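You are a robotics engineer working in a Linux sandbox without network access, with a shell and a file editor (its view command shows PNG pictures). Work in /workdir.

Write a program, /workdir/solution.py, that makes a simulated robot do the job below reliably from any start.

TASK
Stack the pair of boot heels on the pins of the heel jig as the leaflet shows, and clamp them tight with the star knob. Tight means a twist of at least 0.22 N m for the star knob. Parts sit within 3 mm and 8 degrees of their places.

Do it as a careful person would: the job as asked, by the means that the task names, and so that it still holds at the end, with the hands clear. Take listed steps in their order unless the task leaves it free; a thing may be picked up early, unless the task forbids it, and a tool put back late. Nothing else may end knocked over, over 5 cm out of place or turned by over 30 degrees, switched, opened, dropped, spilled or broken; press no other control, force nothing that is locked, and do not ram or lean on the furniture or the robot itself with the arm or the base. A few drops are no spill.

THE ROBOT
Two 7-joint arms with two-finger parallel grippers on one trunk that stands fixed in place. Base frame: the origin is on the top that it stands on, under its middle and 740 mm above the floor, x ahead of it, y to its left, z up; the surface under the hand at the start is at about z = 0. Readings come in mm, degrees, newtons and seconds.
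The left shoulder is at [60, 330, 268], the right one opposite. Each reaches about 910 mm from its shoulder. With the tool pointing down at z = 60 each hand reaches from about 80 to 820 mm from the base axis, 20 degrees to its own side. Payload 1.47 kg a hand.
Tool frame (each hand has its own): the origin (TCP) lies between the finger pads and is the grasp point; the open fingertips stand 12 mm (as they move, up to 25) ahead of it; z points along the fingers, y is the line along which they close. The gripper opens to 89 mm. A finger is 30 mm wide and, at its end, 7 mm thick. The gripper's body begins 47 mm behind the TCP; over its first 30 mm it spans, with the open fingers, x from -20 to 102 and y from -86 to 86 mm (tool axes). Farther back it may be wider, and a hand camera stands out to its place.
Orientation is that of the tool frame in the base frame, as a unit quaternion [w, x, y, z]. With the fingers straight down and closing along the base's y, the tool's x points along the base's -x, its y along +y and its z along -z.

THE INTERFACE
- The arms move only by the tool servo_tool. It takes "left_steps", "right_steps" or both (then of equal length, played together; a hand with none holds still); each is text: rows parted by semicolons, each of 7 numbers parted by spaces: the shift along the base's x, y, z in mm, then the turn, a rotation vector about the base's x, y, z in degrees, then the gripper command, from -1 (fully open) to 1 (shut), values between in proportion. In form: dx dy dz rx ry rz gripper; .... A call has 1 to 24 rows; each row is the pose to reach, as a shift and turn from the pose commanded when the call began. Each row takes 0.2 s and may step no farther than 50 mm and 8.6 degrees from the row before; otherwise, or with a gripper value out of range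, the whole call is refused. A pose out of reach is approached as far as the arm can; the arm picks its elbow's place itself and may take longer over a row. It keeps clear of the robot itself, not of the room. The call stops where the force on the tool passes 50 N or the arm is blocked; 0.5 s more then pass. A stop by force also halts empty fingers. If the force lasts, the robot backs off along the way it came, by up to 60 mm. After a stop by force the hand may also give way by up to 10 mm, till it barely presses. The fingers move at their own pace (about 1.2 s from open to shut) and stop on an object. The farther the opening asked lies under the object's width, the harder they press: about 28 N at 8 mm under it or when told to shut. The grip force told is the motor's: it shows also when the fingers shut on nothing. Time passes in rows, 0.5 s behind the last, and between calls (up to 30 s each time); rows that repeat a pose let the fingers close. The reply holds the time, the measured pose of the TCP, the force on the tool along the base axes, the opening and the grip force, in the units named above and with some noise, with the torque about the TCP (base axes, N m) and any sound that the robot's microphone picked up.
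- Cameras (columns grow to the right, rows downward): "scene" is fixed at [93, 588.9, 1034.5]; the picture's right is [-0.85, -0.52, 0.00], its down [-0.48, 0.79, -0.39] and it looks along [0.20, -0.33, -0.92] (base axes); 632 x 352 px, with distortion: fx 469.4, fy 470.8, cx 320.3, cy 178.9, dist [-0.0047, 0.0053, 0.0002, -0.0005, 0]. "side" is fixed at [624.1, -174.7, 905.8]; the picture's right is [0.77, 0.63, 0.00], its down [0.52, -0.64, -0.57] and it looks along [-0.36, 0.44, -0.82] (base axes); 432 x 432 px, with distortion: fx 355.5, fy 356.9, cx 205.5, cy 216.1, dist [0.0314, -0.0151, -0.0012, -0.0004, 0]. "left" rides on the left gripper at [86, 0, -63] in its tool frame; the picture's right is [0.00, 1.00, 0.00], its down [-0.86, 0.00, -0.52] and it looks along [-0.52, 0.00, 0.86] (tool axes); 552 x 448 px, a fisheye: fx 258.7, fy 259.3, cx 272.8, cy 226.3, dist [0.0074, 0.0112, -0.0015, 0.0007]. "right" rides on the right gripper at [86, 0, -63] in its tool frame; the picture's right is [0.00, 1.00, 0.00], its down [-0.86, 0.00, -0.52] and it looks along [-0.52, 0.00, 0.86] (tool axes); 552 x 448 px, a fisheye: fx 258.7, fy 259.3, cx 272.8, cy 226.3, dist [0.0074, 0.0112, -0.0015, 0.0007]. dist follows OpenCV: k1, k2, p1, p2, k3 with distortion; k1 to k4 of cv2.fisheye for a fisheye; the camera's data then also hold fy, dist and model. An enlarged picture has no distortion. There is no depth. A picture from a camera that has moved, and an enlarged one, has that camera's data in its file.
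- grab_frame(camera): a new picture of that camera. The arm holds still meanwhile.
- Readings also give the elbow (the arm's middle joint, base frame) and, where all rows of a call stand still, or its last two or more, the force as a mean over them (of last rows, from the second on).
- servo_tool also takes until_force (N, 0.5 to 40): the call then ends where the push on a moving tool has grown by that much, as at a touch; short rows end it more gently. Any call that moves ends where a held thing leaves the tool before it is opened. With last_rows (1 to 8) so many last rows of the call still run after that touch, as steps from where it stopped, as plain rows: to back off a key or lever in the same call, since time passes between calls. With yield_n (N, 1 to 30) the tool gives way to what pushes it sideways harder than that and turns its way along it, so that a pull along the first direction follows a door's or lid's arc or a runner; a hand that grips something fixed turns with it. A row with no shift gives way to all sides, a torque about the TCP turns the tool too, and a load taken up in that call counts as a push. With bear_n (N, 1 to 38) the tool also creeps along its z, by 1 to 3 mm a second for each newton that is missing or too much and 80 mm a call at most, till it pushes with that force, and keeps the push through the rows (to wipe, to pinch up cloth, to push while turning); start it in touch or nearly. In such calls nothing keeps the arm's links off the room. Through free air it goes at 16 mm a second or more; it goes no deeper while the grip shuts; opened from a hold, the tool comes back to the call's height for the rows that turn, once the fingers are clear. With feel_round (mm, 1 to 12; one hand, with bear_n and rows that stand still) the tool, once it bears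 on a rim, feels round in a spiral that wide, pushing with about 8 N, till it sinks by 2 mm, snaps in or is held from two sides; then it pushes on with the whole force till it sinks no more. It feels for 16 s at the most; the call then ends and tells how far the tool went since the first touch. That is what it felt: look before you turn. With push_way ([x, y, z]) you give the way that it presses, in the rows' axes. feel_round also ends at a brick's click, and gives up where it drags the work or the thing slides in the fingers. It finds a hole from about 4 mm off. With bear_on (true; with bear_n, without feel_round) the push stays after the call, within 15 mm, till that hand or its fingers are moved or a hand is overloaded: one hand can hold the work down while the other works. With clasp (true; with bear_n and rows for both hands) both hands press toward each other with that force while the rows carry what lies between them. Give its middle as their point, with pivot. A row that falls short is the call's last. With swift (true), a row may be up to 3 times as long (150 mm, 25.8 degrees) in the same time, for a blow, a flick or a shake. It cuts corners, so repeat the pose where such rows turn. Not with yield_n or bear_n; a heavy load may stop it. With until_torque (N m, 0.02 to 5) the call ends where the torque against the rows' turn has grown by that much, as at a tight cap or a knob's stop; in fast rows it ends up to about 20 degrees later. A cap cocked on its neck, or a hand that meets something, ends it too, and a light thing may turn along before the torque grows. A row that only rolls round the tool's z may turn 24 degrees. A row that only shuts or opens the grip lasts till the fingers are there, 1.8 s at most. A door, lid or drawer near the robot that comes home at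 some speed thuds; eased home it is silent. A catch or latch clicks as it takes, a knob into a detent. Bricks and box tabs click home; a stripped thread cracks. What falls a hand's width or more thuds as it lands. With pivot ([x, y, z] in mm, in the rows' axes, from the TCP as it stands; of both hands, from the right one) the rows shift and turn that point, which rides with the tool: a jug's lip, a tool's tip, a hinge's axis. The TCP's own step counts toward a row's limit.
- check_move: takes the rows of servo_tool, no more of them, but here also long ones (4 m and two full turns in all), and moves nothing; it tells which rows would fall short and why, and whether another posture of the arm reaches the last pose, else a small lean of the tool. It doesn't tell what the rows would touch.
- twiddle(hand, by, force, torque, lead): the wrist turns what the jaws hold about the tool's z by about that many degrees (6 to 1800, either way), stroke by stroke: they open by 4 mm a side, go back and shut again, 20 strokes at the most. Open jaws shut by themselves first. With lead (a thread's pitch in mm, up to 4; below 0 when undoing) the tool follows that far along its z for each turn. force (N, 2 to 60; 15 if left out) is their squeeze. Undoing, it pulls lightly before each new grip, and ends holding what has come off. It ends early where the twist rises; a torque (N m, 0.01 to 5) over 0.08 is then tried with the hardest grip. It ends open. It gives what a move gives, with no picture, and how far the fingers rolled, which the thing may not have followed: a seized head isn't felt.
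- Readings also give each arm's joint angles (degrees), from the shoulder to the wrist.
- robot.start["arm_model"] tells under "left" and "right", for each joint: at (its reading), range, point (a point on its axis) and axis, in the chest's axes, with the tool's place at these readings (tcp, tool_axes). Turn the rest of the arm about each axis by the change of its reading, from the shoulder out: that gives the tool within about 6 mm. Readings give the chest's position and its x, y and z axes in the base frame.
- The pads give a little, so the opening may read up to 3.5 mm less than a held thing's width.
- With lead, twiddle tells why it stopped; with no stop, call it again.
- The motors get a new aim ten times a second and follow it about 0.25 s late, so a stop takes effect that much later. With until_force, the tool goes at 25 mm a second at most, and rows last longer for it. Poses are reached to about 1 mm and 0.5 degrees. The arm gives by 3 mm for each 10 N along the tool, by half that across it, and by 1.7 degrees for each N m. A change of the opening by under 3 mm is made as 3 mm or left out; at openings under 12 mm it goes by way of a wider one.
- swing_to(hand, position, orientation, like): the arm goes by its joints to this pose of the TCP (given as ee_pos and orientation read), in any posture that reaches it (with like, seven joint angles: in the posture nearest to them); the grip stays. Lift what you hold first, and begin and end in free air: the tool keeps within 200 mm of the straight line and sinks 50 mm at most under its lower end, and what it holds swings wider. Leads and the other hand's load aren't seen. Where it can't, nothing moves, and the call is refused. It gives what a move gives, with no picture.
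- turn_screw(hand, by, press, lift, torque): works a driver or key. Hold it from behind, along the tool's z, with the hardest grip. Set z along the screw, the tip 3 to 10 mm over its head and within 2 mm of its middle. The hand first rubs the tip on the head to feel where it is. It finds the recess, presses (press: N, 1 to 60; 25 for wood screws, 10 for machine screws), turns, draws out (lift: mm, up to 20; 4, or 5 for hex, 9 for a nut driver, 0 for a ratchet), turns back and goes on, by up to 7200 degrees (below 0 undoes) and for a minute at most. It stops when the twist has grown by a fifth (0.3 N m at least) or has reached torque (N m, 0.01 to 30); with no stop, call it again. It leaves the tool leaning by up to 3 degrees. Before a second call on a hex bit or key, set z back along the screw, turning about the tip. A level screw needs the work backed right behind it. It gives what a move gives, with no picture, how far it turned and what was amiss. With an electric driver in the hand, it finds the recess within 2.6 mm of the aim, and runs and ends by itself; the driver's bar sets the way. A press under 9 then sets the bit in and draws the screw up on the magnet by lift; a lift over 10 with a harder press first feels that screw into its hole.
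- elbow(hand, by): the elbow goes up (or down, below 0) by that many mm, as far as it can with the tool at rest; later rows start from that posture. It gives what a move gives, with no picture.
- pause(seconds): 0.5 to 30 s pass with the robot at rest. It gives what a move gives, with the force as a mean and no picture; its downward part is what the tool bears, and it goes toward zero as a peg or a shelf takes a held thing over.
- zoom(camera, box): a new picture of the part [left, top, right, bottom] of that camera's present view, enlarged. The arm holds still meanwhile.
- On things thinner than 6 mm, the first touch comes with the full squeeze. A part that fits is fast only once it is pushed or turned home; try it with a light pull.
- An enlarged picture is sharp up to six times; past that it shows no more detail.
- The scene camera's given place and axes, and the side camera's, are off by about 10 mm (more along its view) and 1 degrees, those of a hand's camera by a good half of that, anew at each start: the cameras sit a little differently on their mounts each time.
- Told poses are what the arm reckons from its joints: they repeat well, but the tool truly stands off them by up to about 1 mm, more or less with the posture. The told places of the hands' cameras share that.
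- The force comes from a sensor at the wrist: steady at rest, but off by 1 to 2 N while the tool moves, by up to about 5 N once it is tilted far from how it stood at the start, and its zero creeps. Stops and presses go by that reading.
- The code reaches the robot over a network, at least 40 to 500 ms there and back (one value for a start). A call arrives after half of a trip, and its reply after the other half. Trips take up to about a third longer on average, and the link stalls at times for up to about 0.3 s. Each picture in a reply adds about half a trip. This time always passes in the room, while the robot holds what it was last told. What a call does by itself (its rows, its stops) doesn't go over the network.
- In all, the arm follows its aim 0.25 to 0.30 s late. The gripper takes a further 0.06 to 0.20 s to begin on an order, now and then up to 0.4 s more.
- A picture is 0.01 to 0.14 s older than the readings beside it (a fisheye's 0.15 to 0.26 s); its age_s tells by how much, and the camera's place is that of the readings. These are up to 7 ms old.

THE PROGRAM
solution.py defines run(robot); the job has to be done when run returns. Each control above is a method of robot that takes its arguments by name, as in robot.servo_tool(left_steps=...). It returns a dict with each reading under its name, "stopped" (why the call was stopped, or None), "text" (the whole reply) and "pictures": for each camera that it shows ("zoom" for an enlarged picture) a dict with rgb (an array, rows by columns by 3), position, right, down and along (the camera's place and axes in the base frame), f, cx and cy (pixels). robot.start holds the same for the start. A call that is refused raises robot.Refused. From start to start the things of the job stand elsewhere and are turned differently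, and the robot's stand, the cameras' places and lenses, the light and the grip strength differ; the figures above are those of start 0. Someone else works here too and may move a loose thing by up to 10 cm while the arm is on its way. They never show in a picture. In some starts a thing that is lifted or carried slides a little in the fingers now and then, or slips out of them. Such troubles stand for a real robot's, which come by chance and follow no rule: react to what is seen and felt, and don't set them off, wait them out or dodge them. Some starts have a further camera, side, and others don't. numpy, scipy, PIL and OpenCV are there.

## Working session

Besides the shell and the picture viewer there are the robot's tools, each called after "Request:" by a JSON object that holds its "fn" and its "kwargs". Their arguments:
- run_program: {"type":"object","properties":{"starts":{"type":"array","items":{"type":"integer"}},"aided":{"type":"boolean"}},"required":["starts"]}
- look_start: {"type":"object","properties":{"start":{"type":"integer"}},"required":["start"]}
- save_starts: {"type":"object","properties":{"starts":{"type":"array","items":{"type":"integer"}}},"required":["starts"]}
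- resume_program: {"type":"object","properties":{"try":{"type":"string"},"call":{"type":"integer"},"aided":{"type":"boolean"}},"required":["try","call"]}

Start 0 reads:
time_s: 0.0
left_ee_pos: [66.0, 623.5, 368.5]
left_orientation: [0.0, 0.0, 1.0, 0.001]
left_ft_force: [0.0, 0.0, 0.0]
left_moment: [0.0, 0.0, 0.0]
left_grip_width: 88.9
left_grasp_force: 0.1
left_joint angles: [-82.1, -35.2, -4.5, 125.1, -2.6, 90.0, 94.3]
left_elbow: [39.1, 206.1, 537.9]
right_ee_pos: [386.7, 61.6, 295.7]
right_orientation: [0.001, -0.001, 1.0, -0.001]
right_ft_force: [0.0, 0.0, 0.0]
right_moment: [0.0, 0.0, 0.0]
right_grip_width: 88.9
right_grasp_force: 0.1
right_joint angles: [46.2, 6.1, 4.2, 98.5, -0.6, 75.5, -129.5]
right_elbow: [115.0, -267.2, 553.9]
chest position: [-0.1, 0.1, 268.0]
chest axes: [[1.0, 0.0, 0.0], [0.0, 1.0, 0.0], [0.0, 0.0, 1.0]]
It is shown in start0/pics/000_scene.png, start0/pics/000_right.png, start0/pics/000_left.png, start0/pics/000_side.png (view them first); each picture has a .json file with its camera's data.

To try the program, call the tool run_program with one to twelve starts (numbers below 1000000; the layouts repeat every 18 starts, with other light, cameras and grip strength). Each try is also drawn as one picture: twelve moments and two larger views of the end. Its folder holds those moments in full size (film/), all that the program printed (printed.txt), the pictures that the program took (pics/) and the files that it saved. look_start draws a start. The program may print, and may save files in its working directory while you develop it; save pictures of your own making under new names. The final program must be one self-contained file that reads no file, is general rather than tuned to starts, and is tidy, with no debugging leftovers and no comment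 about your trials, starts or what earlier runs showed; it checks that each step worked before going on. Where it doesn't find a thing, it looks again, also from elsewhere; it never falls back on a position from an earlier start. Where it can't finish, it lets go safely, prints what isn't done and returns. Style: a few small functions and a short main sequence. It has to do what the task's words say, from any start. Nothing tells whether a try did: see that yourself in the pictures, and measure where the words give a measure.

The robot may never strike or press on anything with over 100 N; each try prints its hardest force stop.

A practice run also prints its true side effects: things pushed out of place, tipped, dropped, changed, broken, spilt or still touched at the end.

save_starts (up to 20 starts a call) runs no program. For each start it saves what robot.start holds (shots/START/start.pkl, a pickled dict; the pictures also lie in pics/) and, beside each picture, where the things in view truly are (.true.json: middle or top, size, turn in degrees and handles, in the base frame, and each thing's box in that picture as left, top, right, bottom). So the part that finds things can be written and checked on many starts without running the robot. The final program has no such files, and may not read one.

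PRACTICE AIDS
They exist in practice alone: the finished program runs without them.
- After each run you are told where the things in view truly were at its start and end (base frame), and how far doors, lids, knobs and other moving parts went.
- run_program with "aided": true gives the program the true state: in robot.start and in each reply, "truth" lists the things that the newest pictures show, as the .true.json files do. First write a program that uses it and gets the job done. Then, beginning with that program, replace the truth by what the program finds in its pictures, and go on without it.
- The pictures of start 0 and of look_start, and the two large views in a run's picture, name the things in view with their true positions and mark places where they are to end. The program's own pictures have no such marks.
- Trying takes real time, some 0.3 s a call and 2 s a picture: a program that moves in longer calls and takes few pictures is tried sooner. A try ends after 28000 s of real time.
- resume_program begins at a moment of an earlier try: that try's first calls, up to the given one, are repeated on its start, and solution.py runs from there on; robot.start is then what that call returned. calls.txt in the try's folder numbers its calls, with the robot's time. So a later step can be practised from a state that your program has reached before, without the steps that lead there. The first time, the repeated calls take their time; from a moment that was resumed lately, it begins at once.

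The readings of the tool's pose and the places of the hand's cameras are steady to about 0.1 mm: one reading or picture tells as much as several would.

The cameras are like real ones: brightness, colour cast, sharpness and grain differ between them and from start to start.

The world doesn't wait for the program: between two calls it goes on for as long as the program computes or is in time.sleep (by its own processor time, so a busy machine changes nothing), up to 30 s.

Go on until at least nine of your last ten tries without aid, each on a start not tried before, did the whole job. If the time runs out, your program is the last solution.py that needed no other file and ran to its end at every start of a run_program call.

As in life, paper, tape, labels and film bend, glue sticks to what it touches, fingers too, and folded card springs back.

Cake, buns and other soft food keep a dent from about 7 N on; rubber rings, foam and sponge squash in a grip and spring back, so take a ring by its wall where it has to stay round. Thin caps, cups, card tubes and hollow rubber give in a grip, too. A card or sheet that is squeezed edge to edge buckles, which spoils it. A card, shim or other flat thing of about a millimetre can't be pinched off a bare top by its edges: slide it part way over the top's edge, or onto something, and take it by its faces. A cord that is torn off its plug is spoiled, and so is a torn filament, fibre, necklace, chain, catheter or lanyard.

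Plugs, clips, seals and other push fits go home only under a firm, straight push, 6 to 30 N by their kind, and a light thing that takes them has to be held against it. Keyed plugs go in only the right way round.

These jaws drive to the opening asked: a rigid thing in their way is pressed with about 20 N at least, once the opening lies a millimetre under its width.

```bash
cd /workdir; ls -laR . | head -60; for f in start0/pics/*.json; do echo $f; cat $f; echo; done; nproc; free -g; python3 -c "import cv2, scipy, numpy; print(cv2.__version__, scipy.__version__, numpy.__version__)"
```

```text
.:
total 16
drwxr-xr-x  4 agent agent 4096 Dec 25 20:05 .
drwxr-xr-x 22 root  root  4096 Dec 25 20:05 ..
drwxr-xr-x  2 agent agent 4096 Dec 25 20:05 pics
drwxr-xr-x  3 agent agent 4096 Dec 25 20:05 start0

./pics:
total 8
drwxr-xr-x 2 agent agent 4096 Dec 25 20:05 .
drwxr-xr-x 4 agent agent 4096 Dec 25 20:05 ..

./start0:
total 12
drwxr-xr-x 3 agent agent 4096 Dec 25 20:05 .
drwxr-xr-x 4 agent agent 4096 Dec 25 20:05 ..
drwxr-xr-x 2 agent agent 4096 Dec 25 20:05 pics

./start0/pics:
total 1260
drwxr-xr-x 2 agent agent   4096 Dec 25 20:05 .
drwxr-xr-x 3 agent agent   4096 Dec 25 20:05 ..
-rw-r--r-- 1 agent agent    267 Jan  1  1970 000_left.json
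-rw-r--r-- 1 agent agent 273116 Jan  1  1970 000_left.png
-rw-r--r-- 1 agent agent    268 Jan  1  1970 000_right.json
-rw-r--r-- 1 agent agent 373823 Jan  1  1970 000_right.png
-rw-r--r-- 1 agent agent    274 Jan  1  1970 000_scene.json
-rw-r--r-- 1 agent agent 304376 Jan  1  1970 000_scene.png
-rw-r--r-- 1 agent agent    274 Jan  1  1970 000_side.json
-rw-r--r-- 1 agent agent 304509 Jan  1  1970 000_side.png
start0/pics/000_left.json
{"position": [-20.6, 623.3, 431.7], "right": [-0.0012, 1.0, 0.0009], "down": [0.8568, 0.0006, 0.5155], "along": [0.5155, 0.0015, -0.8568], "f": 258.7, "cx": 272.8, "cy": 226.3, "fy": 259.3, "dist": [0.0074, 0.0112, -0.0015, 0.0007], "model": "fisheye", "age_s": 0.24}
start0/pics/000_right.json
{"position": [301.0, 60.9, 358.6], "right": [-0.0022, 1.0, -0.0025], "down": [0.8557, 0.0032, 0.5173], "along": [0.5173, -0.001, -0.8557], "f": 258.7, "cx": 272.8, "cy": 226.3, "fy": 259.3, "dist": [0.0074, 0.0112, -0.0015, 0.0007], "model": "fisheye", "age_s": 0.244}
start0/pics/000_scene.json
{"position": [93.0, 588.9, 1034.5], "right": [-0.8532, -0.5216, 0.0], "down": [-0.481, 0.7868, -0.3867], "along": [0.2017, -0.3299, -0.9222], "f": 469.4, "cx": 320.3, "cy": 178.9, "fy": 470.8, "dist": [-0.0047, 0.0053, 0.0002, -0.0005, 0], "model": "radial", "age_s": 0.102}
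start0/pics/000_side.json
{"position": [624.1, -174.7, 905.8], "right": [0.7747, 0.6323, 0.0], "down": [0.5197, -0.6368, -0.5696], "along": [-0.3601, 0.4412, -0.822], "f": 355.5, "cx": 205.5, "cy": 216.1, "fy": 356.9, "dist": [0.0314, -0.0151, -0.0012, -0.0004, 0], "model": "radial", "age_s": 0.085}
2
               total        used        free      shared  buff/cache   available
Mem:               3           0           3           0           0           3
Swap:              0           0           0
4.12.0 1.16.1 2.3.5
```

View /workdir/start0/pics/000_scene.png

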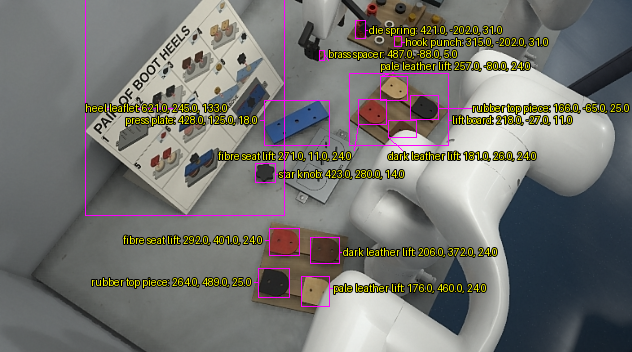

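View /workdir/start0/pics/000_right.png

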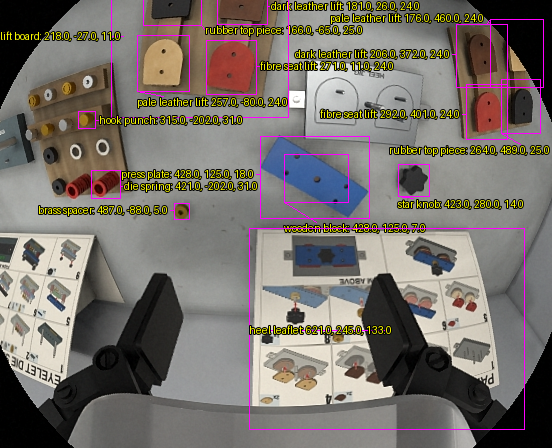

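View /workdir/start0/pics/000_left.png

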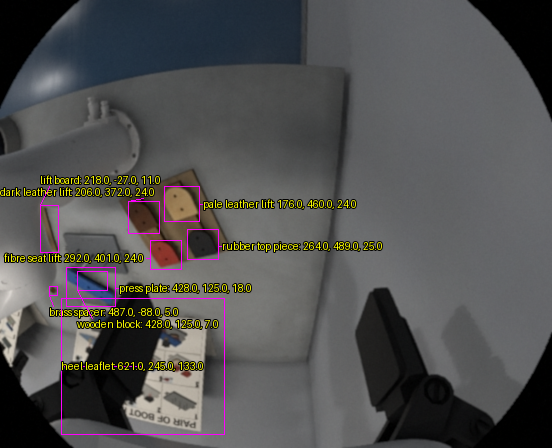

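View /workdir/start0/pics/000_side.png

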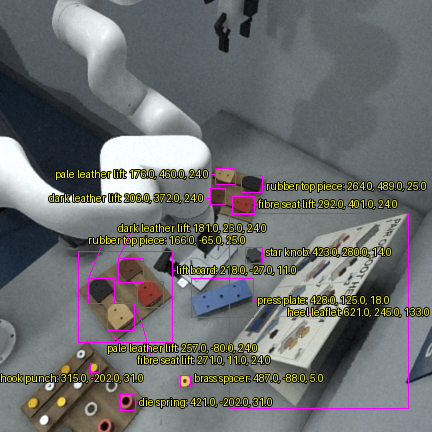

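Request:
{"fn": "save_starts", "kwargs": {"starts": [0,1,2,3,4,5,6,7,8,9,10,11,12,13,14,15,16,17]}}

```text
shots/0: start.pkl, pics/000_scene.true.json, pics/000_right.true.json, pics/000_left.true.json, pics/000_side.true.json
shots/1: start.pkl, pics/000_scene.true.json, pics/000_right.true.json, pics/000_left.true.json, pics/000_side.true.json
shots/2: start.pkl, pics/000_scene.true.json, pics/000_right.true.json, pics/000_left.true.json, pics/000_side.true.json
shots/3: start.pkl, pics/000_scene.true.json, pics/000_right.true.json, pics/000_left.true.json, pics/000_side.true.json
shots/4: start.pkl, pics/000_scene.true.json, pics/000_right.true.json, pics/000_left.true.json, pics/000_side.true.json
shots/5: start.pkl, pics/000_scene.true.json, pics/000_right.true.json, pics/000_left.true.json, pics/000_side.true.json
shots/6: start.pkl, pics/000_scene.true.json, pics/000_right.true.json, pics/000_left.true.json, pics/000_side.true.json
shots/7: start.pkl, pics/000_scene.true.json, pics/000_right.true.json, pics/000_left.true.json, pics/000_side.true.json
shots/8: start.pkl, pics/000_scene.true.json, pics/000_right.true.json, pics/000_left.true.json, pics/000_side.true.json
shots/9: start.pkl, pics/000_scene.true.json, pics/000_right.true.json, pics/000_left.true.json, pics/000_side.true.json
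shots/10: start.pkl, pics/000_scene.true.json, pics/000_right.true.json, pics/000_left.true.json, pics/000_side.true.json
shots/11: start.pkl, pics/000_scene.true.json, pics/000_right.true.json, pics/000_left.true.json, pics/000_side.true.json
shots/12: start.pkl, pics/000_scene.true.json, pics/000_right.true.json, pics/000_left.true.json, pics/000_side.true.json
shots/13: start.pkl, pics/000_scene.true.json, pics/000_right.true.json, pics/000_left.true.json, pics/000_side.true.json
shots/14: start.pkl, pics/000_scene.true.json, pics/000_right.true.json, pics/000_left.true.json, pics/000_side.true.json
shots/15: start.pkl, pics/000_scene.true.json, pics/000_right.true.json, pics/000_left.true.json, pics/000_side.true.json
shots/16: start.pkl, pics/000_scene.true.json, pics/000_right.true.json, pics/000_left.true.json, pics/000_side.true.json
shots/17: start.pkl, pics/000_scene.true.json, pics/000_right.true.json, pics/000_left.true.json, pics/000_side.true.json
```

```bash
cd /workdir; ls shots/0 shots/0/pics; cat shots/0/pics/000_right.true.json; echo; python3 -c "
import pickle
s=pickle.load(open('shots/0/start.pkl','rb'))
for k,v in s.items():
    if k=='pictures':
        for c,p in v.items(): print(c,{a:(b if a!='rgb' else b.shape) for a,b in p.items()})
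    else: print(k, ':', v)
"
```

```text
shots/0:
pics
start.pkl

shots/0/pics:
000_left.json
000_left.png
000_left.true.json
000_right.json
000_right.png
000_right.true.json
000_scene.json
000_scene.png
000_scene.true.json
000_side.json
000_side.png
000_side.true.json
{"time_s": 0.0, "things": [{"name": "rubber top piece", "centre": [264.0, 489.0, 25.0], "size": [53.0, 60.0, 7.0], "yaw": -75.0, "tilt": 0, "foot_top_z": [21.0, 28.0], "box": [501, 79, 540, 133]}, {"name": "rubber top piece", "centre": [166.0, -65.0, 25.0], "size": [53.0, 60.0, 7.0], "yaw": -96.0, "tilt": 0, "foot_top_z": [21.0, 28.0], "box": [143, -30, 201, 25]}, {"name": "dark leather lift", "centre": [206.0, 372.0, 24.0], "size": [54.0, 61.0, 6.0], "yaw": -69.0, "tilt": 0, "foot_top_z": [21.0, 27.0], "box": [456, 24, 507, 87]}, {"name": "dark leather lift", "centre": [181.0, 26.0, 24.0], "size": [54.0, 61.0, 6.0], "yaw": -99.0, "tilt": 0, "foot_top_z": [21.0, 27.0], "box": [217, -25, 267, 24]}, {"name": "pale leather lift", "centre": [176.0, 460.0, 24.0], "size": [55.0, 62.0, 6.0], "yaw": -72.0, "tilt": 0, "foot_top_z": [21.0, 27.0], "box": [490, 19, 543, 87]}, {"name": "pale leather lift", "centre": [257.0, -80.0, 24.0], "size": [55.0, 62.0, 6.0], "yaw": -99.0, "tilt": 0, "foot_top_z": [21.0, 27.0], "box": [137, 35, 189, 91]}, {"name": "fibre seat lift", "centre": [292.0, 401.0, 24.0], "size": [56.0, 62.0, 6.0], "yaw": -72.0, "tilt": 0, "foot_top_z": [21.0, 27.0], "box": [466, 84, 507, 139]}, {"name": "fibre seat lift", "centre": [271.0, 11.0, 24.0], "size": [56.0, 62.0, 6.0], "yaw": -102.0, "tilt": 0, "foot_top_z": [21.0, 27.0], "box": [206, 40, 256, 94]}, {"name": "press plate", "centre": [428.0, 125.0, 18.0], "size": [156.0, 52.0, 8.0], "yaw": -120.0, "tilt": 0, "foot_top_z": [14.0, 22.0], "box": [260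, 136, 369, 218]}, {"name": "brass spacer", "centre": [487.0, -88.0, 5.0], "size": [24.0, 24.0, 10.0], "yaw": 70.0, "tilt": 0, "foot_top_z": [0.0, 10.0], "box": [174, 203, 189, 219]}, {"name": "star knob", "centre": [423.0, 280.0, 14.0], "size": [47.0, 40.0, 27.0], "yaw": -68.0, "tilt": 0, "foot_top_z": [0.0, 27.0], "box": [398, 164, 429, 196]}, {"name": "wooden block", "centre": [428.0, 125.0, 7.0], "size": [100.0, 32.0, 14.0], "yaw": -120.0, "tilt": 0, "foot_top_z": [0.0, 14.0], "box": [284, 154, 348, 202]}, {"name": "lift board", "centre": [218.0, -27.0, 11.0], "size": [180.0, 180.0, 21.0], "yaw": -99.0, "tilt": 0, "foot_top_z": [0.0, 21.0], "box": [111, -42, 288, 117]}, {"name": "heel leaflet", "centre": [621.0, 245.0, 133.0], "size": [420.0, 193.0, 265.0], "yaw": -91.0, "tilt": 0, "foot_top_z": [0.0, 265.0], "box": [249, 228, 524, 429]}, {"name": "die spring", "centre": [421.0, -202.0, 31.0], "size": [27.0, 27.0, 44.0], "yaw": 90.0, "tilt": 0, "foot_top_z": [9.0, 53.0], "box": [91, 170, 120, 198]}, {"name": "hook punch", "centre": [315.0, -202.0, 31.0], "size": [18.0, 18.0, 44.0], "yaw": 90.0, "tilt": 0, "foot_top_z": [9.0, 53.0], "box": [78, 111, 95, 128]}]}
stopped : None
text : time_s: 0.0
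left_ee_pos: [66.0, 623.5, 368.5]
left_orientation: [0.0, 0.0, 1.0, 0.001]
left_ft_force: [0.0, 0.0, 0.0]
left_moment: [0.0, 0.0, 0.0]
left_grip_width: 88.9
left_grasp_force: 0.1
left_joint angles: [-82.1, -35.2, -4.5, 125.1, -2.6, 90.0, 94.3]
left_elbow: [39.1, 206.1, 537.9]
right_ee_pos: [386.7, 61.6, 295.7]
right_orientation: [0.001, -0.001, 1.0, -0.001]
right_ft_force: [0.0, 0.0, 0.0]
right_moment: [0.0, 0.0, 0.0]
right_grip_width: 88.9
right_grasp_force: 0.1
right_joint angles: [46.2, 6.1, 4.2, 98.5, -0.6, 75.5, -129.5]
right_elbow: [115.0, -267.2, 553.9]
chest position: [-0.1, 0.1, 268.0]
chest axes: [[1.0, 0.0, 0.0], [0.0, 1.0, 0.0], [0.0, 0.0, 1.0]]
time_s : 0.0
left_ee_pos : [66.0, 623.5, 368.5]
left_orientation : [0.0, 0.0, 1.0, 0.001]
left_ft_force : [0.0, 0.0, 0.0]
left_moment : [0.0, 0.0, 0.0]
left_grip_width : 88.9
left_grasp_force : 0.1
left_joint angles : [-82.1, -35.2, -4.5, 125.1, -2.6, 90.0, 94.3]
left_elbow : [39.1, 206.1, 537.9]
right_ee_pos : [386.7, 61.6, 295.7]
right_orientation : [0.001, -0.001, 1.0, -0.001]
right_ft_force : [0.0, 0.0, 0.0]
right_moment : [0.0, 0.0, 0.0]
right_grip_width : 88.9
right_grasp_force : 0.1
right_joint angles : [46.2, 6.1, 4.2, 98.5, -0.6, 75.5, -129.5]
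right_elbow : [115.0, -267.2, 553.9]
chest position : [-0.1, 0.1, 268.0]
chest axes : [[1.0, 0.0, 0.0], [0.0, 1.0, 0.0], [0.0, 0.0, 1.0]]
scene {'position': array([  93. ,  588.9, 1034.5]), 'right': array([-0.8532, -0.5216,  0.    ]), 'down': array([-0.481 ,  0.7868, -0.3867]), 'along': array([ 0.2017, -0.3299, -0.9222]), 'f': 469.4, 'cx': 320.3, 'cy': 178.9, 'fy': 470.8, 'dist': array([-0.0047,  0.0053,  0.0002, -0.0005,  0.    ]), 'model': 'radial', 'age_s': 0.102, 'rgb': (352, 632, 3)}
right {'position': array([301. ,  60.9, 358.6]), 'right': array([-0.0022,  1.    , -0.0025]), 'down': array([0.8557, 0.0032, 0.5173]), 'along': array([ 0.5173, -0.001 , -0.8557]), 'f': 258.7, 'cx': 272.8, 'cy': 226.3, 'fy': 259.3, 'dist': array([ 0.0074,  0.0112, -0.0015,  0.0007]), 'model': 'fisheye', 'age_s': 0.244, 'rgb': (448, 552, 3)}
left {'position': array([-20.6, 623.3, 431.7]), 'right': array([-1.2e-03,  1.0e+00,  9.0e-04]), 'down': array([8.568e-01, 6.000e-04, 5.155e-01]), 'along': array([ 0.5155,  0.0015, -0.8568]), 'f': 258.7, 'cx': 272.8, 'cy': 226.3, 'fy': 259.3, 'dist': array([ 0.0074,  0.0112, -0.0015,  0.0007]), 'model': 'fisheye', 'age_s': 0.24, 'rgb': (448, 552, 3)}
side {'position': array([ 624.1, -174.7,  905.8]), 'right': array([0.7747, 0.6323, 0.    ]), 'down': array([ 0.5197, -0.6368, -0.5696]), 'along': array([-0.3601,  0.4412, -0.822 ]), 'f': 355.5, 'cx': 205.5, 'cy': 216.1, 'fy': 356.9, 'dist': array([ 0.0314, -0.0151, -0.0012, -0.0004,  0.    ]), 'model': 'radial', 'age_s': 0.085, 'rgb': (432, 432, 3)}
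arm_model : {'left': {'at': [-82.09, -35.19, -4.47, 125.06, -2.62, 89.99, 94.27], 'range': [[-175.0, 175.0], [-116.0, 118.0], [-175.0, 175.0], [-3.0, 181.0], [-175.0, 175.0], [-95.0, 178.0], [-175.0, 175.0]], 'point': [[60.0, 330.0, 0.0], [60.0, 330.0, 0.0], [36.8, 162.8, 239.5], [38.6, 205.7, 269.7], [60.5, 547.4, 347.4], [60.5, 547.4, 347.4], [66.1, 623.3, 250.5]], 'axis': [[0.0, 0.0, -1.0], [-0.9905, 0.1376, 0.0], [0.0793, 0.5708, -0.8173], [-0.9962, 0.0742, -0.0449], [-0.0742, -0.9972, -0.0009], [-0.9972, 0.0742, 0.0009], [0.0008, -0.0011, 1.0]], 'slides': [False, False, False, False, False, False, False], 'tcp': [66.0, 623.5, 100.7], 'tool_axes': [[-1.0, -0.0002, 0.0008], [-0.0002, 1.0, 0.0011], [-0.0008, 0.0011, -1.0]]}, 'right': {'at': [46.25, 6.1, 4.22, 98.47, -0.61, 75.49, -129.47], 'range': [[-175.0, 175.0], [-116.0, 118.0], [-175.0, 175.0], [-3.0, 181.0], [-175.0, 175.0], [-95.0, 178.0], [-175.0, 175.0]], 'point': [[60.0, -330.0, 0.0], [60.0, -330.0, 0.0], [81.5, -307.5, 291.4], [114.8, -267.2, 285.8], [338.2, 3.5, 274.7], [338.2, 3.5, 274.7], [386.6, 62.0, 177.7]], 'axis': [[0.0, 0.0, 1.0], [-0.7223, 0.6915, 0.0], [0.0735, 0.0768, 0.9943], [-0.771, 0.6368, 0.0078], [0.6148, 0.7475, -0.2514], [-0.7727, 0.6348, -0.0024], [0.0013, -0.0022, -1.0]], 'slides': [False, False, False, False, False, False, False], 'tcp': [386.8, 61.6, 27.9], 'tool_axes': [[-1.0, -0.0012, -0.0013], [-0.0011, 1.0, -0.0022], [0.0013, -0.0022, -1.0]]}}
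```

```bash
cd /workdir; mkdir -p v; python3 -c "
import pickle, numpy as np, cv2, json, glob
ims=[]
for i in range(18):
    s=pickle.load(open(f'shots/{i}/start.pkl','rb'))
    print(i, {c:p['rgb'].shape for c,p in s['pictures'].items()}, s['left_ee_pos'], s['right_ee_pos'], s['chest position'], s['pictures']['scene']['position'])
    things={}
    for f in glob.glob(f'shots/{i}/pics/*.true.json'):
        for t in json.load(open(f))['things']:
            things[(t['name'],tuple(t['centre']))]=t
    if i<18:
        for k,t in sorted(things.items()):
            print('     ',t['name'],t['centre'],t['size'],t['yaw'],t['foot_top_z'], {a:b for a,b in t.items() if a not in ('name','centre','size','yaw','foot_top_z','box','tilt')})
" > v/all.txt; head -70 v/all.txt; grep -v '^   ' v/all.txt
```

```text
0 {'scene': (352, 632, 3), 'right': (448, 552, 3), 'left': (448, 552, 3), 'side': (432, 432, 3)} [66.0, 623.5, 368.5] [386.7, 61.6, 295.7] [-0.1, 0.1, 268.0] [  93.   588.9 1034.5]
      brass spacer [487.0, -88.0, 5.0] [24.0, 24.0, 10.0] 70.0 [0.0, 10.0] {}
      dark leather lift [181.0, 26.0, 24.0] [54.0, 61.0, 6.0] -99.0 [21.0, 27.0] {}
      dark leather lift [206.0, 372.0, 24.0] [54.0, 61.0, 6.0] -69.0 [21.0, 27.0] {}
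      die spring [421.0, -202.0, 31.0] [27.0, 27.0, 44.0] 90.0 [9.0, 53.0] {}
      fibre seat lift [271.0, 11.0, 24.0] [56.0, 62.0, 6.0] -102.0 [21.0, 27.0] {}
      fibre seat lift [292.0, 401.0, 24.0] [56.0, 62.0, 6.0] -72.0 [21.0, 27.0] {}
      heel leaflet [621.0, 245.0, 133.0] [420.0, 193.0, 265.0] -91.0 [0.0, 265.0] {}
      hook punch [315.0, -202.0, 31.0] [18.0, 18.0, 44.0] 90.0 [9.0, 53.0] {}
      lift board [218.0, -27.0, 11.0] [180.0, 180.0, 21.0] -99.0 [0.0, 21.0] {}
      pale leather lift [176.0, 460.0, 24.0] [55.0, 62.0, 6.0] -72.0 [21.0, 27.0] {}
      pale leather lift [257.0, -80.0, 24.0] [55.0, 62.0, 6.0] -99.0 [21.0, 27.0] {}
      press plate [428.0, 125.0, 18.0] [156.0, 52.0, 8.0] -120.0 [14.0, 22.0] {}
      rubber top piece [166.0, -65.0, 25.0] [53.0, 60.0, 7.0] -96.0 [21.0, 28.0] {}
      rubber top piece [264.0, 489.0, 25.0] [53.0, 60.0, 7.0] -75.0 [21.0, 28.0] {}
      star knob [423.0, 280.0, 14.0] [47.0, 40.0, 27.0] -68.0 [0.0, 27.0] {}
      wooden block [428.0, 125.0, 7.0] [100.0, 32.0, 14.0] -120.0 [0.0, 14.0] {}
1 {'scene': (352, 632, 3), 'right': (448, 552, 3), 'left': (448, 552, 3), 'side': (432, 432, 3)} [68.6, 730.3, 294.4] [389.4, 38.3, 304.5] [0.1, 0.1, 268.0] [ 523.8  522.6 1064. ]
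      brass spacer [224.0, 394.0, 5.0] [24.0, 24.0, 10.0] 86.0 [0.0, 10.0] {}
      dark leather lift [162.0, 509.0, 24.0] [54.0, 61.0, 6.0] -99.0 [21.0, 27.0] {}
      dark leather lift [238.0, 110.0, 24.0] [54.0, 61.0, 6.0] -82.0 [21.0, 27.0] {}
      die spring [421.0, -102.0, 31.0] [27.0, 27.0, 44.0] 90.0 [9.0, 53.0] {}
      eyelet punch [315.0, -146.0, 31.0] [18.0, 18.0, 44.0] 90.0 [9.0, 53.0] {}
      fibre seat lift [252.0, 490.0, 24.0] [56.0, 62.0, 6.0] -102.0 [21.0, 27.0] {}
      fibre seat lift [328.0, 123.0, 24.0] [56.0, 62.0, 6.0] -85.0 [21.0, 27.0] {}
      hook punch [315.0, -102.0, 31.0] [18.0, 18.0, 44.0] 90.0 [9.0, 53.0] {}
      lift board [289.0, 71.0, 11.0] [180.0, 180.0, 21.0] -82.0 [0.0, 21.0] {}
      nylon collar [365.0, -102.0, 14.0] [26.0, 26.0, 10.0] 90.0 [9.0, 19.0] {}
      pale leather lift [181.0, 599.0, 24.0] [55.0, 62.0, 6.0] -102.0 [21.0, 27.0] {}
      pale leather lift [342.0, 32.0, 24.0] [55.0, 62.0, 6.0] -82.0 [21.0, 27.0] {}
      press plate [394.0, 430.0, 18.0] [156.0, 52.0, 8.0] -69.0 [14.0, 22.0] {}
      rubber top piece [251.0, 19.0, 25.0] [53.0, 60.0, 7.0] -79.0 [21.0, 28.0] {}
      rubber top piece [272.0, 580.0, 25.0] [53.0, 60.0, 7.0] -105.0 [21.0, 28.0] {}
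      star knob [547.0, 51.0, 14.0] [47.0, 40.0, 27.0] 177.0 [0.0, 27.0] {}
2 {'scene': (352, 632, 3), 'right': (448, 552, 3), 'left': (448, 552, 3), 'side': (432, 432, 3)} [371.0, 383.4, 320.2] [387.7, -56.1, 332.2] [0.0, 0.0, 267.9] [ -73.7   47.9 1030.3]
      brass spacer [116.0, -107.0, 5.0] [24.0, 24.0, 10.0] -159.0 [0.0, 10.0] {}
      dark leather lift [157.0, 127.0, 24.0] [54.0, 61.0, 6.0] -96.0 [21.0, 27.0] {}
      dark leather lift [252.0, -239.0, 24.0] [54.0, 61.0, 6.0] -85.0 [21.0, 27.0] {}
      fibre seat lift [248.0, 113.0, 24.0] [56.0, 62.0, 6.0] -99.0 [21.0, 27.0] {}
      fibre seat lift [343.0, -231.0, 24.0] [56.0, 62.0, 6.0] -88.0 [21.0, 27.0] {}
      heel leaflet [574.0, -60.0, 133.0] [420.0, 193.0, 265.0] -88.0 [0.0, 265.0] {}
      lift board [209.0, 165.0, 11.0] [180.0, 180.0, 21.0] -99.0 [0.0, 21.0] {}
      lift board [301.0, -281.0, 11.0] [180.0, 180.0, 21.0] -85.0 [0.0, 21.0] {}
      pale leather lift [171.0, 218.0, 24.0] [55.0, 62.0, 6.0] -99.0 [21.0, 27.0] {}
      pale leather lift [351.0, -322.0, 24.0] [55.0, 62.0, 6.0] -85.0 [21.0, 27.0] {}
      press plate [381.0, 13.0, 18.0] [156.0, 52.0, 8.0] -68.0 [14.0, 22.0] {}
      rubber top piece [260.0, -331.0, 25.0] [53.0, 60.0, 7.0] -82.0 [21.0, 28.0] {}
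      rubber top piece [263.0, 203.0, 25.0] [53.0, 60.0, 7.0] -102.0 [21.0, 28.0] {}
      star knob [136.0, -26.0, 14.0] [47.0, 40.0, 27.0] -125.0 [0.0, 27.0] {}
      wooden block [381.0, 13.0, 7.0] [100.0, 32.0, 14.0] -68.0 [0.0, 14.0] {}
3 {'scene': (352, 632, 3), 'right': (448, 552, 3), 'left': (448, 552, 3), 'side': (432, 432, 3)} [384.2, 373.6, 353.8] [462.4, 9.1, 317.4] [-0.1, 0.1, 268.1] [  55.6   32.8 1008.8]
      brass spacer [434.0, -108.0, 5.0] [24.0, 24.0, 10.0] 105.0 [0.0, 10.0] {}
      dark leather lift [200.0, -208.0, 24.0] [54.0, 61.0, 6.0] -92.0 [21.0, 27.0] {}
      dark leather lift [289.0, 203.0, 24.0] [54.0, 61.0, 6.0] -65.0 [21.0, 27.0] {}
      fibre seat lift [291.0, -212.0, 24.0] [56.0, 62.0, 6.0] -95.0 [21.0, 27.0] {}
      fibre seat lift [374.0, 237.0, 24.0] [56.0, 62.0, 6.0] -68.0 [21.0, 27.0] {}
      heel leaflet [581.0, 39.0, 133.0] [420.0, 193.0, 265.0] -88.0 [0.0, 265.0] {}
      lift board [314.0, 262.0, 11.0] [180.0, 180.0, 21.0] -68.0 [0.0, 21.0] {}
      pale leather lift [254.0, 288.0, 24.0] [55.0, 62.0, 6.0] -68.0 [21.0, 27.0] {}
      pale leather lift [288.0, -304.0, 24.0] [55.0, 62.0, 6.0] -92.0 [21.0, 27.0] {}
      press plate [421.0, 41.0, 18.0] [156.0, 52.0, 8.0] -86.0 [14.0, 22.0] {}
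      rubber top piece [196.0, -300.0, 25.0] [53.0, 60.0, 7.0] -89.0 [21.0, 28.0] {}
      rubber top piece [340.0, 322.0, 25.0] [53.0, 60.0, 7.0] -71.0 [21.0, 28.0] {}
      star knob [386.0, -171.0, 14.0] [47.0, 40.0, 27.0] 179.0 [0.0, 27.0] {}
      wooden block [421.0, 41.0, 7.0] [100.0, 32.0, 14.0] -86.0 [0.0, 14.0] {}
4 {'scene': (352, 632, 3), 'right': (448, 552, 3), 'left': (448, 552, 3), 'side': (432, 432, 3)} [332.4, 367.9, 356.6] [461.4, -29.4, 362.5] [-0.1, 0.0, 267.9] [  12.7  -13.8 1039.9]
      brass spacer [164.0, -178.0, 5.0] [24.0, 24.0, 10.0] -57.0 [0.0, 10.0] {}
      dark leather lift [221.0, 182.0, 24.0] [54.0, 61.0, 6.0] -95.0 [21.0, 27.0] {}
      dark leather lift [269.0, -230.0, 24.0] [54.0, 61.0, 6.0] -99.0 [21.0, 27.0] {}
      fibre seat lift [312.0, 169.0, 24.0] [56.0, 62.0, 6.0] -98.0 [21.0, 27.0] {}
0 {'scene': (352, 632, 3), 'right': (448, 552, 3), 'left': (448, 552, 3), 'side': (432, 432, 3)} [66.0, 623.5, 368.5] [386.7, 61.6, 295.7] [-0.1, 0.1, 268.0] [  93.   588.9 1034.5]
1 {'scene': (352, 632, 3), 'right': (448, 552, 3), 'left': (448, 552, 3), 'side': (432, 432, 3)} [68.6, 730.3, 294.4] [389.4, 38.3, 304.5] [0.1, 0.1, 268.0] [ 523.8  522.6 1064. ]
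2 {'scene': (352, 632, 3), 'right': (448, 552, 3), 'left': (448, 552, 3), 'side': (432, 432, 3)} [371.0, 383.4, 320.2] [387.7, -56.1, 332.2] [0.0, 0.0, 267.9] [ -73.7   47.9 1030.3]
3 {'scene': (352, 632, 3), 'right': (448, 552, 3), 'left': (448, 552, 3), 'side': (432, 432, 3)} [384.2, 373.6, 353.8] [462.4, 9.1, 317.4] [-0.1, 0.1, 268.1] [  55.6   32.8 1008.8]
4 {'scene': (352, 632, 3), 'right': (448, 552, 3), 'left': (448, 552, 3), 'side': (432, 432, 3)} [332.4, 367.9, 356.6] [461.4, -29.4, 362.5] [-0.1, 0.0, 267.9] [  12.7  -13.8 1039.9]
5 {'scene': (352, 632, 3), 'right': (448, 552, 3), 'left': (448, 552, 3), 'side': (432, 432, 3)} [431.9, 473.4, 299.2] [389.7, 38.1, 293.2] [0.0, 0.0, 268.1] [-124.  -249.5  899. ]
6 {'scene': (352, 632, 3), 'right': (448, 552, 3), 'left': (448, 552, 3), 'side': (432, 432, 3)} [363.7, 330.6, 349.0] [379.9, -95.1, 357.6] [0.1, 0.1, 268.1] [-200.9  -70.4 1335.2]
7 {'scene': (352, 632, 3), 'right': (448, 552, 3), 'left': (448, 552, 3), 'side': (432, 432, 3)} [354.6, 542.8, 371.6] [462.9, 3.8, 352.3] [-0.0, 0.1, 268.2] [-89.5  15.  776.6]
8 {'scene': (352, 632, 3), 'right': (448, 552, 3), 'left': (448, 552, 3), 'side': (432, 432, 3)} [438.6, 410.6, 335.2] [389.4, -39.3, 291.4] [0.0, -0.1, 267.9] [-216.1  146.5 1356.2]
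9 {'scene': (352, 632, 3), 'right': (448, 552, 3), 'left': (448, 552, 3), 'side': (432, 432, 3)} [366.6, 400.5, 354.7] [319.4, -22.6, 370.6] [-0.2, -0.0, 268.2] [ 492.2   49.8 1004.2]
10 {'scene': (352, 632, 3), 'right': (448, 552, 3), 'left': (448, 552, 3), 'side': (432, 432, 3)} [426.9, 386.5, 301.1] [517.0, 13.3, 295.8] [-0.1, 0.1, 268.1] [  59.6    5.1 1029.5]
11 {'scene': (352, 632, 3), 'right': (448, 552, 3), 'left': (448, 552, 3), 'side': (432, 432, 3)} [331.7, 507.3, 352.4] [384.8, 72.8, 334.2] [0.0, -0.0, 268.0] [144.3 112.8 998.3]
12 {'scene': (352, 632, 3), 'right': (448, 552, 3), 'left': (448, 552, 3), 'side': (432, 432, 3)} [378.3, 266.4, 312.3] [505.7, -101.4, 275.8] [0.2, -0.0, 267.9] [  31.2  -12.1 1014.6]
13 {'scene': (352, 632, 3), 'right': (448, 552, 3), 'left': (448, 552, 3), 'side': (432, 432, 3)} [388.5, 453.9, 329.7] [317.1, 47.2, 369.7] [0.0, -0.1, 268.1] [ -18.3   53.4 1017.3]
14 {'scene': (352, 632, 3), 'right': (448, 552, 3), 'left': (448, 552, 3), 'side': (432, 432, 3)} [388.0, 252.2, 310.8] [444.9, -127.6, 273.0] [-0.0, -0.0, 267.9] [  -3.6  -65.8 1005.4]
15 {'scene': (352, 632, 3), 'right': (448, 552, 3), 'left': (448, 552, 3), 'side': (432, 432, 3)} [410.6, 433.6, 357.8] [387.2, 60.5, 353.5] [-0.1, 0.1, 268.0] [ -46.5  177.9 1016.4]
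16 {'scene': (352, 632, 3), 'right': (448, 552, 3), 'left': (448, 552, 3), 'side': (432, 432, 3)} [327.9, 379.8, 373.9] [463.2, 0.8, 309.9] [-0.2, 0.1, 268.1] [-38.5  58.  995.6]
17 {'scene': (352, 632, 3), 'right': (448, 552, 3), 'left': (448, 552, 3), 'side': (432, 432, 3)} [415.7, 335.0, 294.4] [462.4, -24.1, 344.3] [0.1, -0.1, 268.2] [ 59.2 -61.9 993.4]
```

```bash
cd /workdir; python3 -c "
import pickle, numpy as np, cv2
for n,rng in enumerate([range(0,9),range(9,18)]):
    ims=[]
    for i in rng:
        s=pickle.load(open(f'shots/{i}/start.pkl','rb'))
        im=s['pictures']['scene']['rgb'][:,:,::-1].copy()
        im=cv2.resize(im,(632,352))
        cv2.putText(im,str(i),(5,25),0,0.9,(0,255,255),2)
        ims.append(im)
    cv2.imwrite(f'v/scene{n}.png',np.vstack([np.hstack(ims[k:k+3]) for k in range(0,9,3)]))
"
```

```text
(no output)
```

View /workdir/v/scene0.png

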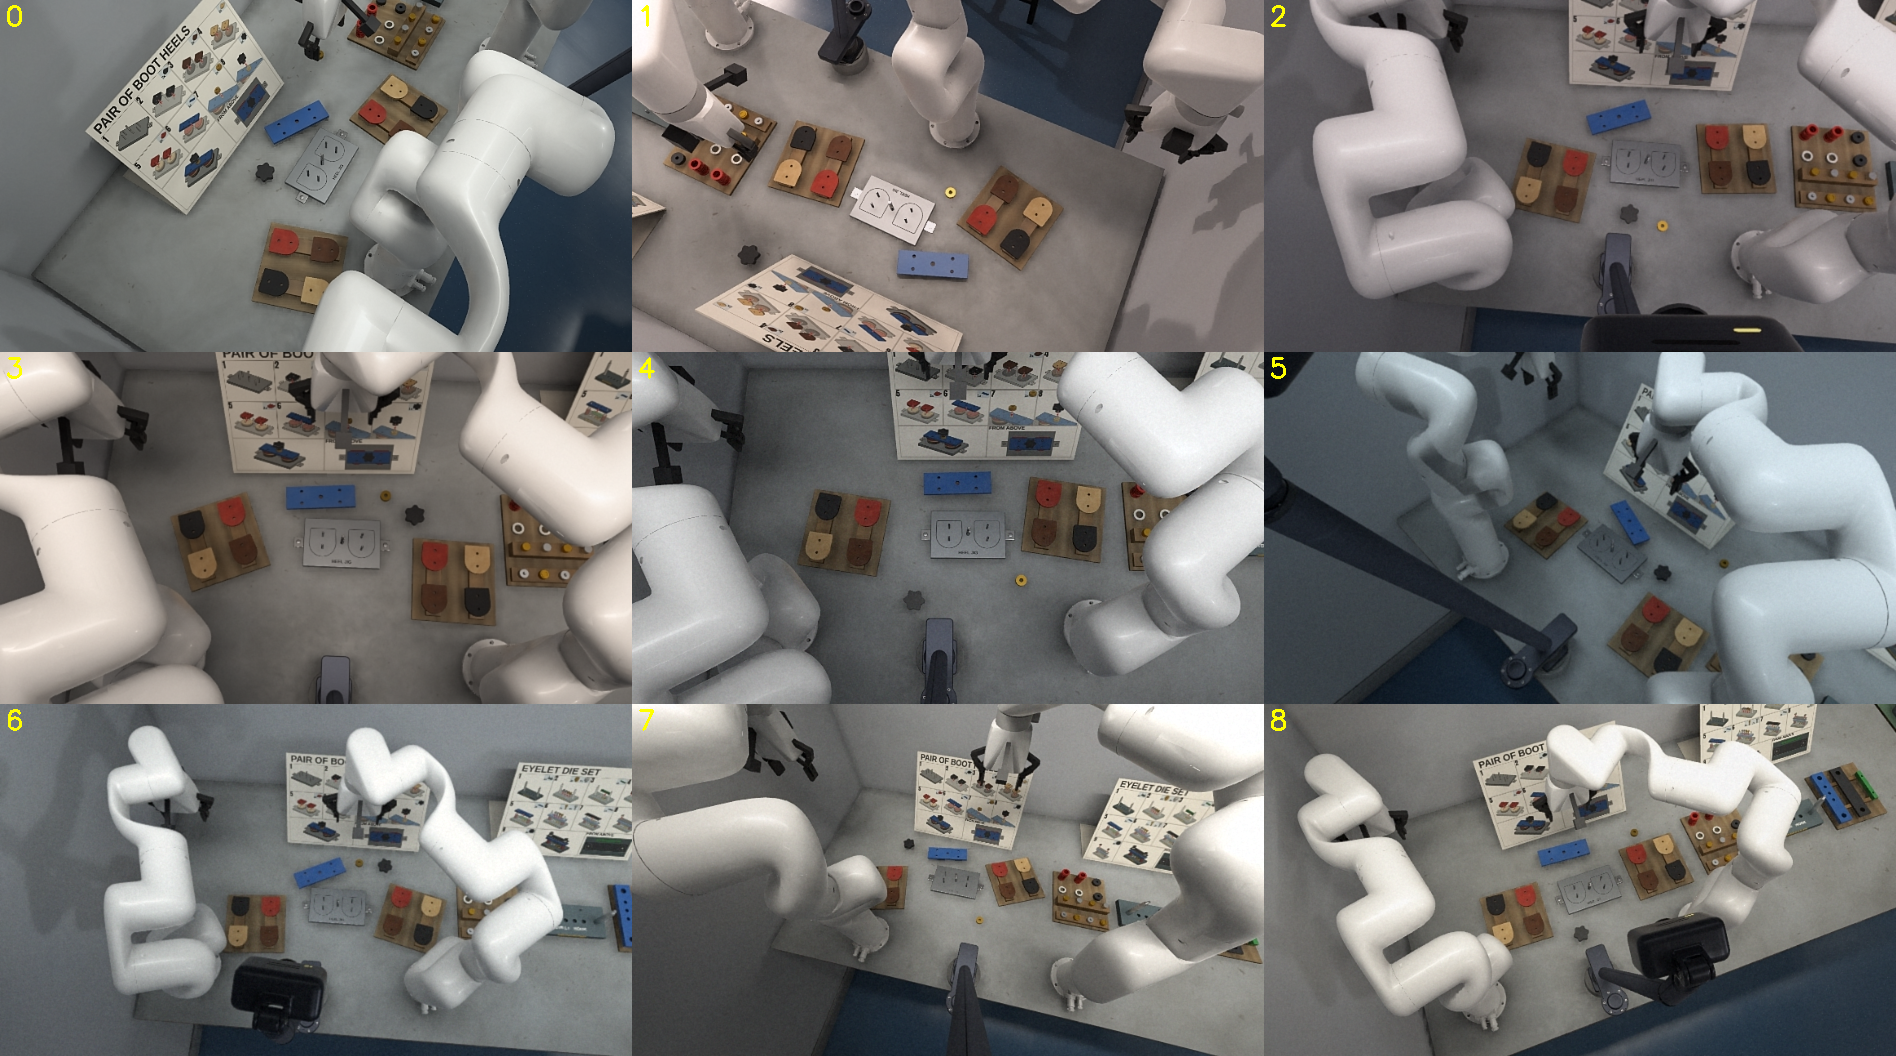

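View /workdir/v/scene1.png

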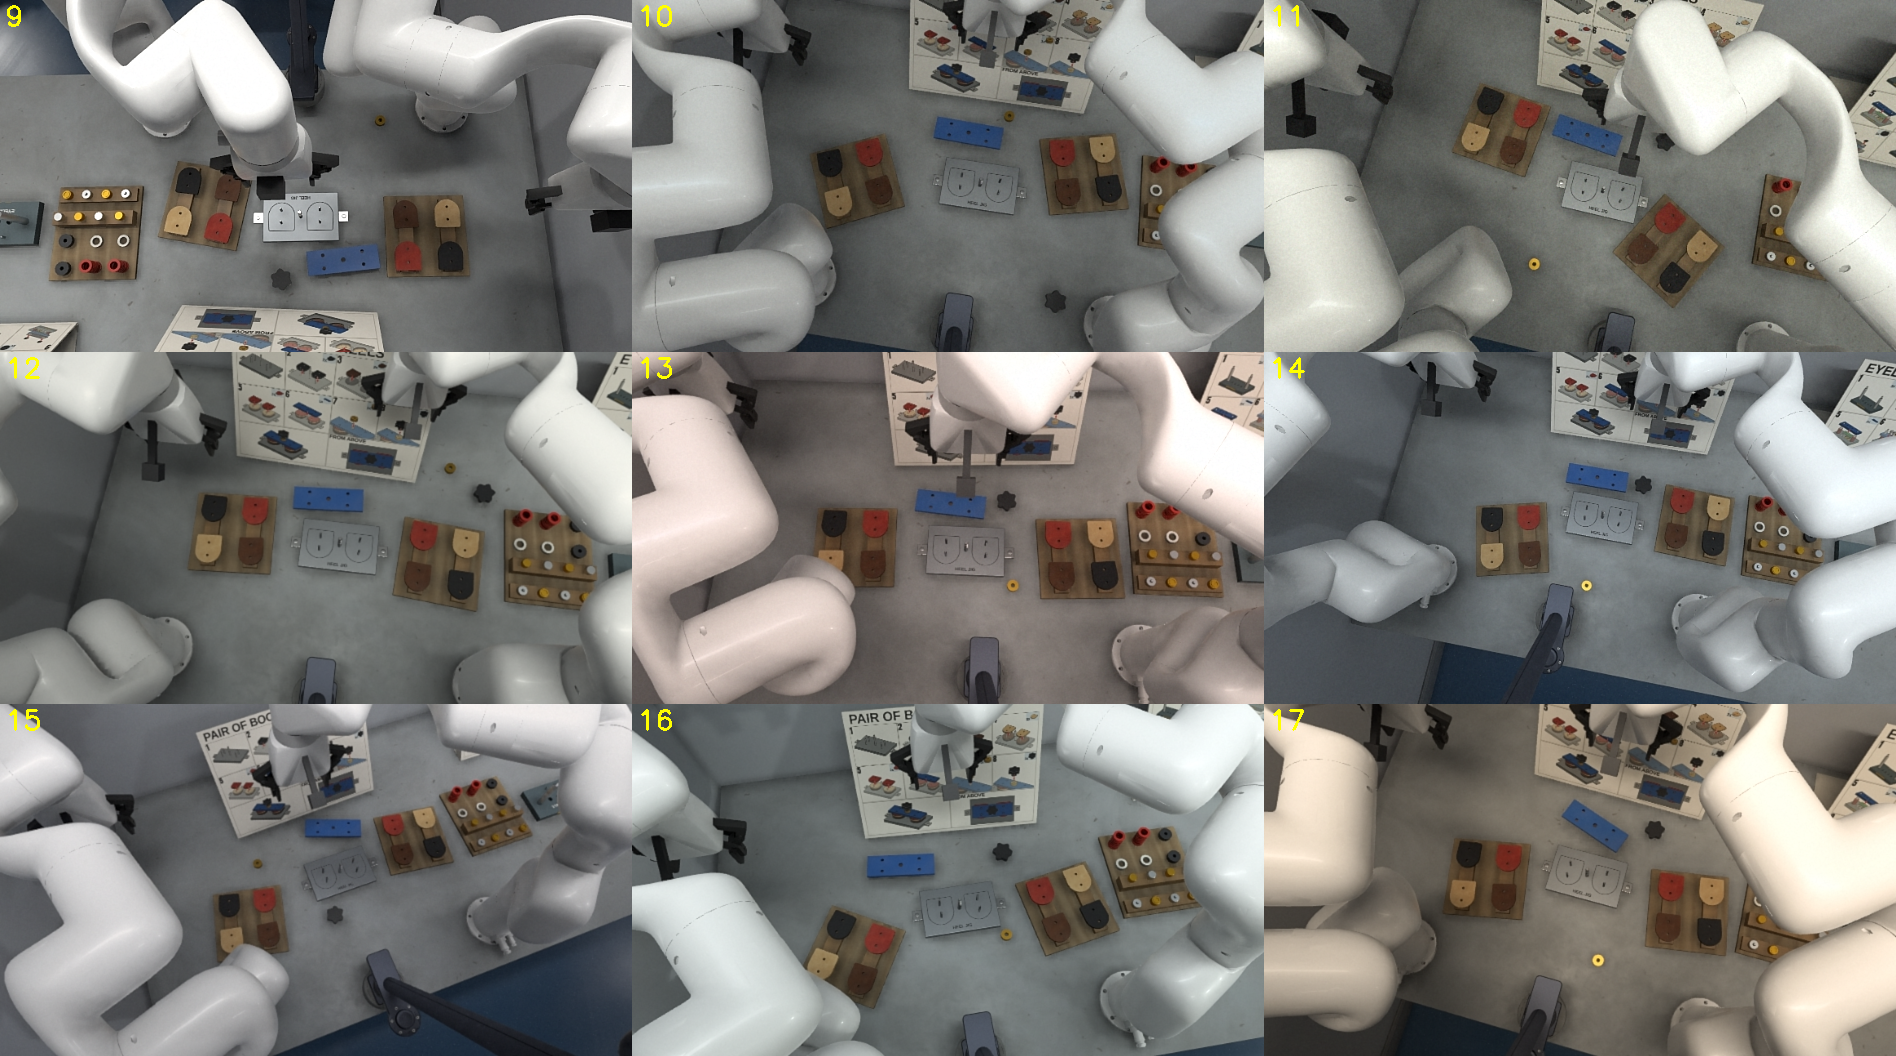

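```bash
cd /workdir; cat > lib0.py <<'EOF'
import numpy as np, cv2, pickle
from scipy.spatial.transform import Rotation as Rot
def quat2R(q): return Rot.from_quat([q[1],q[2],q[3],q[0]]).as_matrix()
def down(yaw=0,pitch=0):
    return Rot.from_euler('z',yaw,degrees=True).as_matrix()@Rot.from_euler('y',pitch,degrees=True).as_matrix()@np.diag([-1.,1,-1])
class Arm:
    def __init__(s,robot,side):
        s.r=robot;s.side=side;s.p=np.array(robot.start[side+'_ee_pos']);s.R=quat2R(robot.start[side+'_orientation']);s.g=-1
    def go(s,p,R=None,g=None,step=40,hold=0,**kw):
        p=np.array(p,float);R=s.R if R is None else R
        if g is not None:s.g=g
        rv=Rot.from_matrix(R@s.R.T).as_rotvec(degrees=True);d=p-s.p
        n=int(max(1,np.ceil(np.linalg.norm(d)/step),np.ceil(np.linalg.norm(rv)/8)))
        assert n+hold<=24
        rows=[' '.join('%.2f'%v for v in [*(d*min(k,n)/n),*(rv*min(k,n)/n),s.g]) for k in range(1,n+1+hold)]
        out=s.r.servo_tool(**{s.side+'_steps':';'.join(rows)},**kw)
        s.p,s.R=p,R
        if out['stopped']:
            s.p=np.array(out[s.side+'_ee_pos']);s.R=quat2R(out[s.side+'_orientation'])
        s.out=out
        return out
EOF
cat lib0.py > solution.py; cat >> solution.py <<'EOF'
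def run(robot):
    a=Arm(robot,'right')
    o=a.go([420,39,330],down(0,0))
    print(o['text'], o['pictures'].keys())
    o=robot.grab_frame(camera='right')
    print(o['text'])
    o=a.go([380,39,250],down(0,-20))
    o=robot.grab_frame(camera='right')
    o=robot.zoom(camera='right',box=[120,60,430,320])
    print(o['text'], {k:v for k,v in o['pictures']['zoom'].items() if k!='rgb'}, o['pictures']['zoom']['rgb'].shape)
    o=robot.zoom(camera='right',box=[120,60,280,200])
    o=robot.zoom(camera='right',box=[270,60,430,200])
    o=robot.zoom(camera='right',box=[120,170,280,310])
    o=robot.zoom(camera='right',box=[270,170,430,310])
    o=a.go([330,10,130],down(0,0))
    o=robot.grab_frame(camera='right')
    o=robot.zoom(camera='right',box=[170,60,370,220])
    o=a.go([330,-256,130],down(0,0))
    o=robot.grab_frame(camera='right')
    o=robot.zoom(camera='right',box=[170,60,370,220])
EOF
```

```text
(no output)
```

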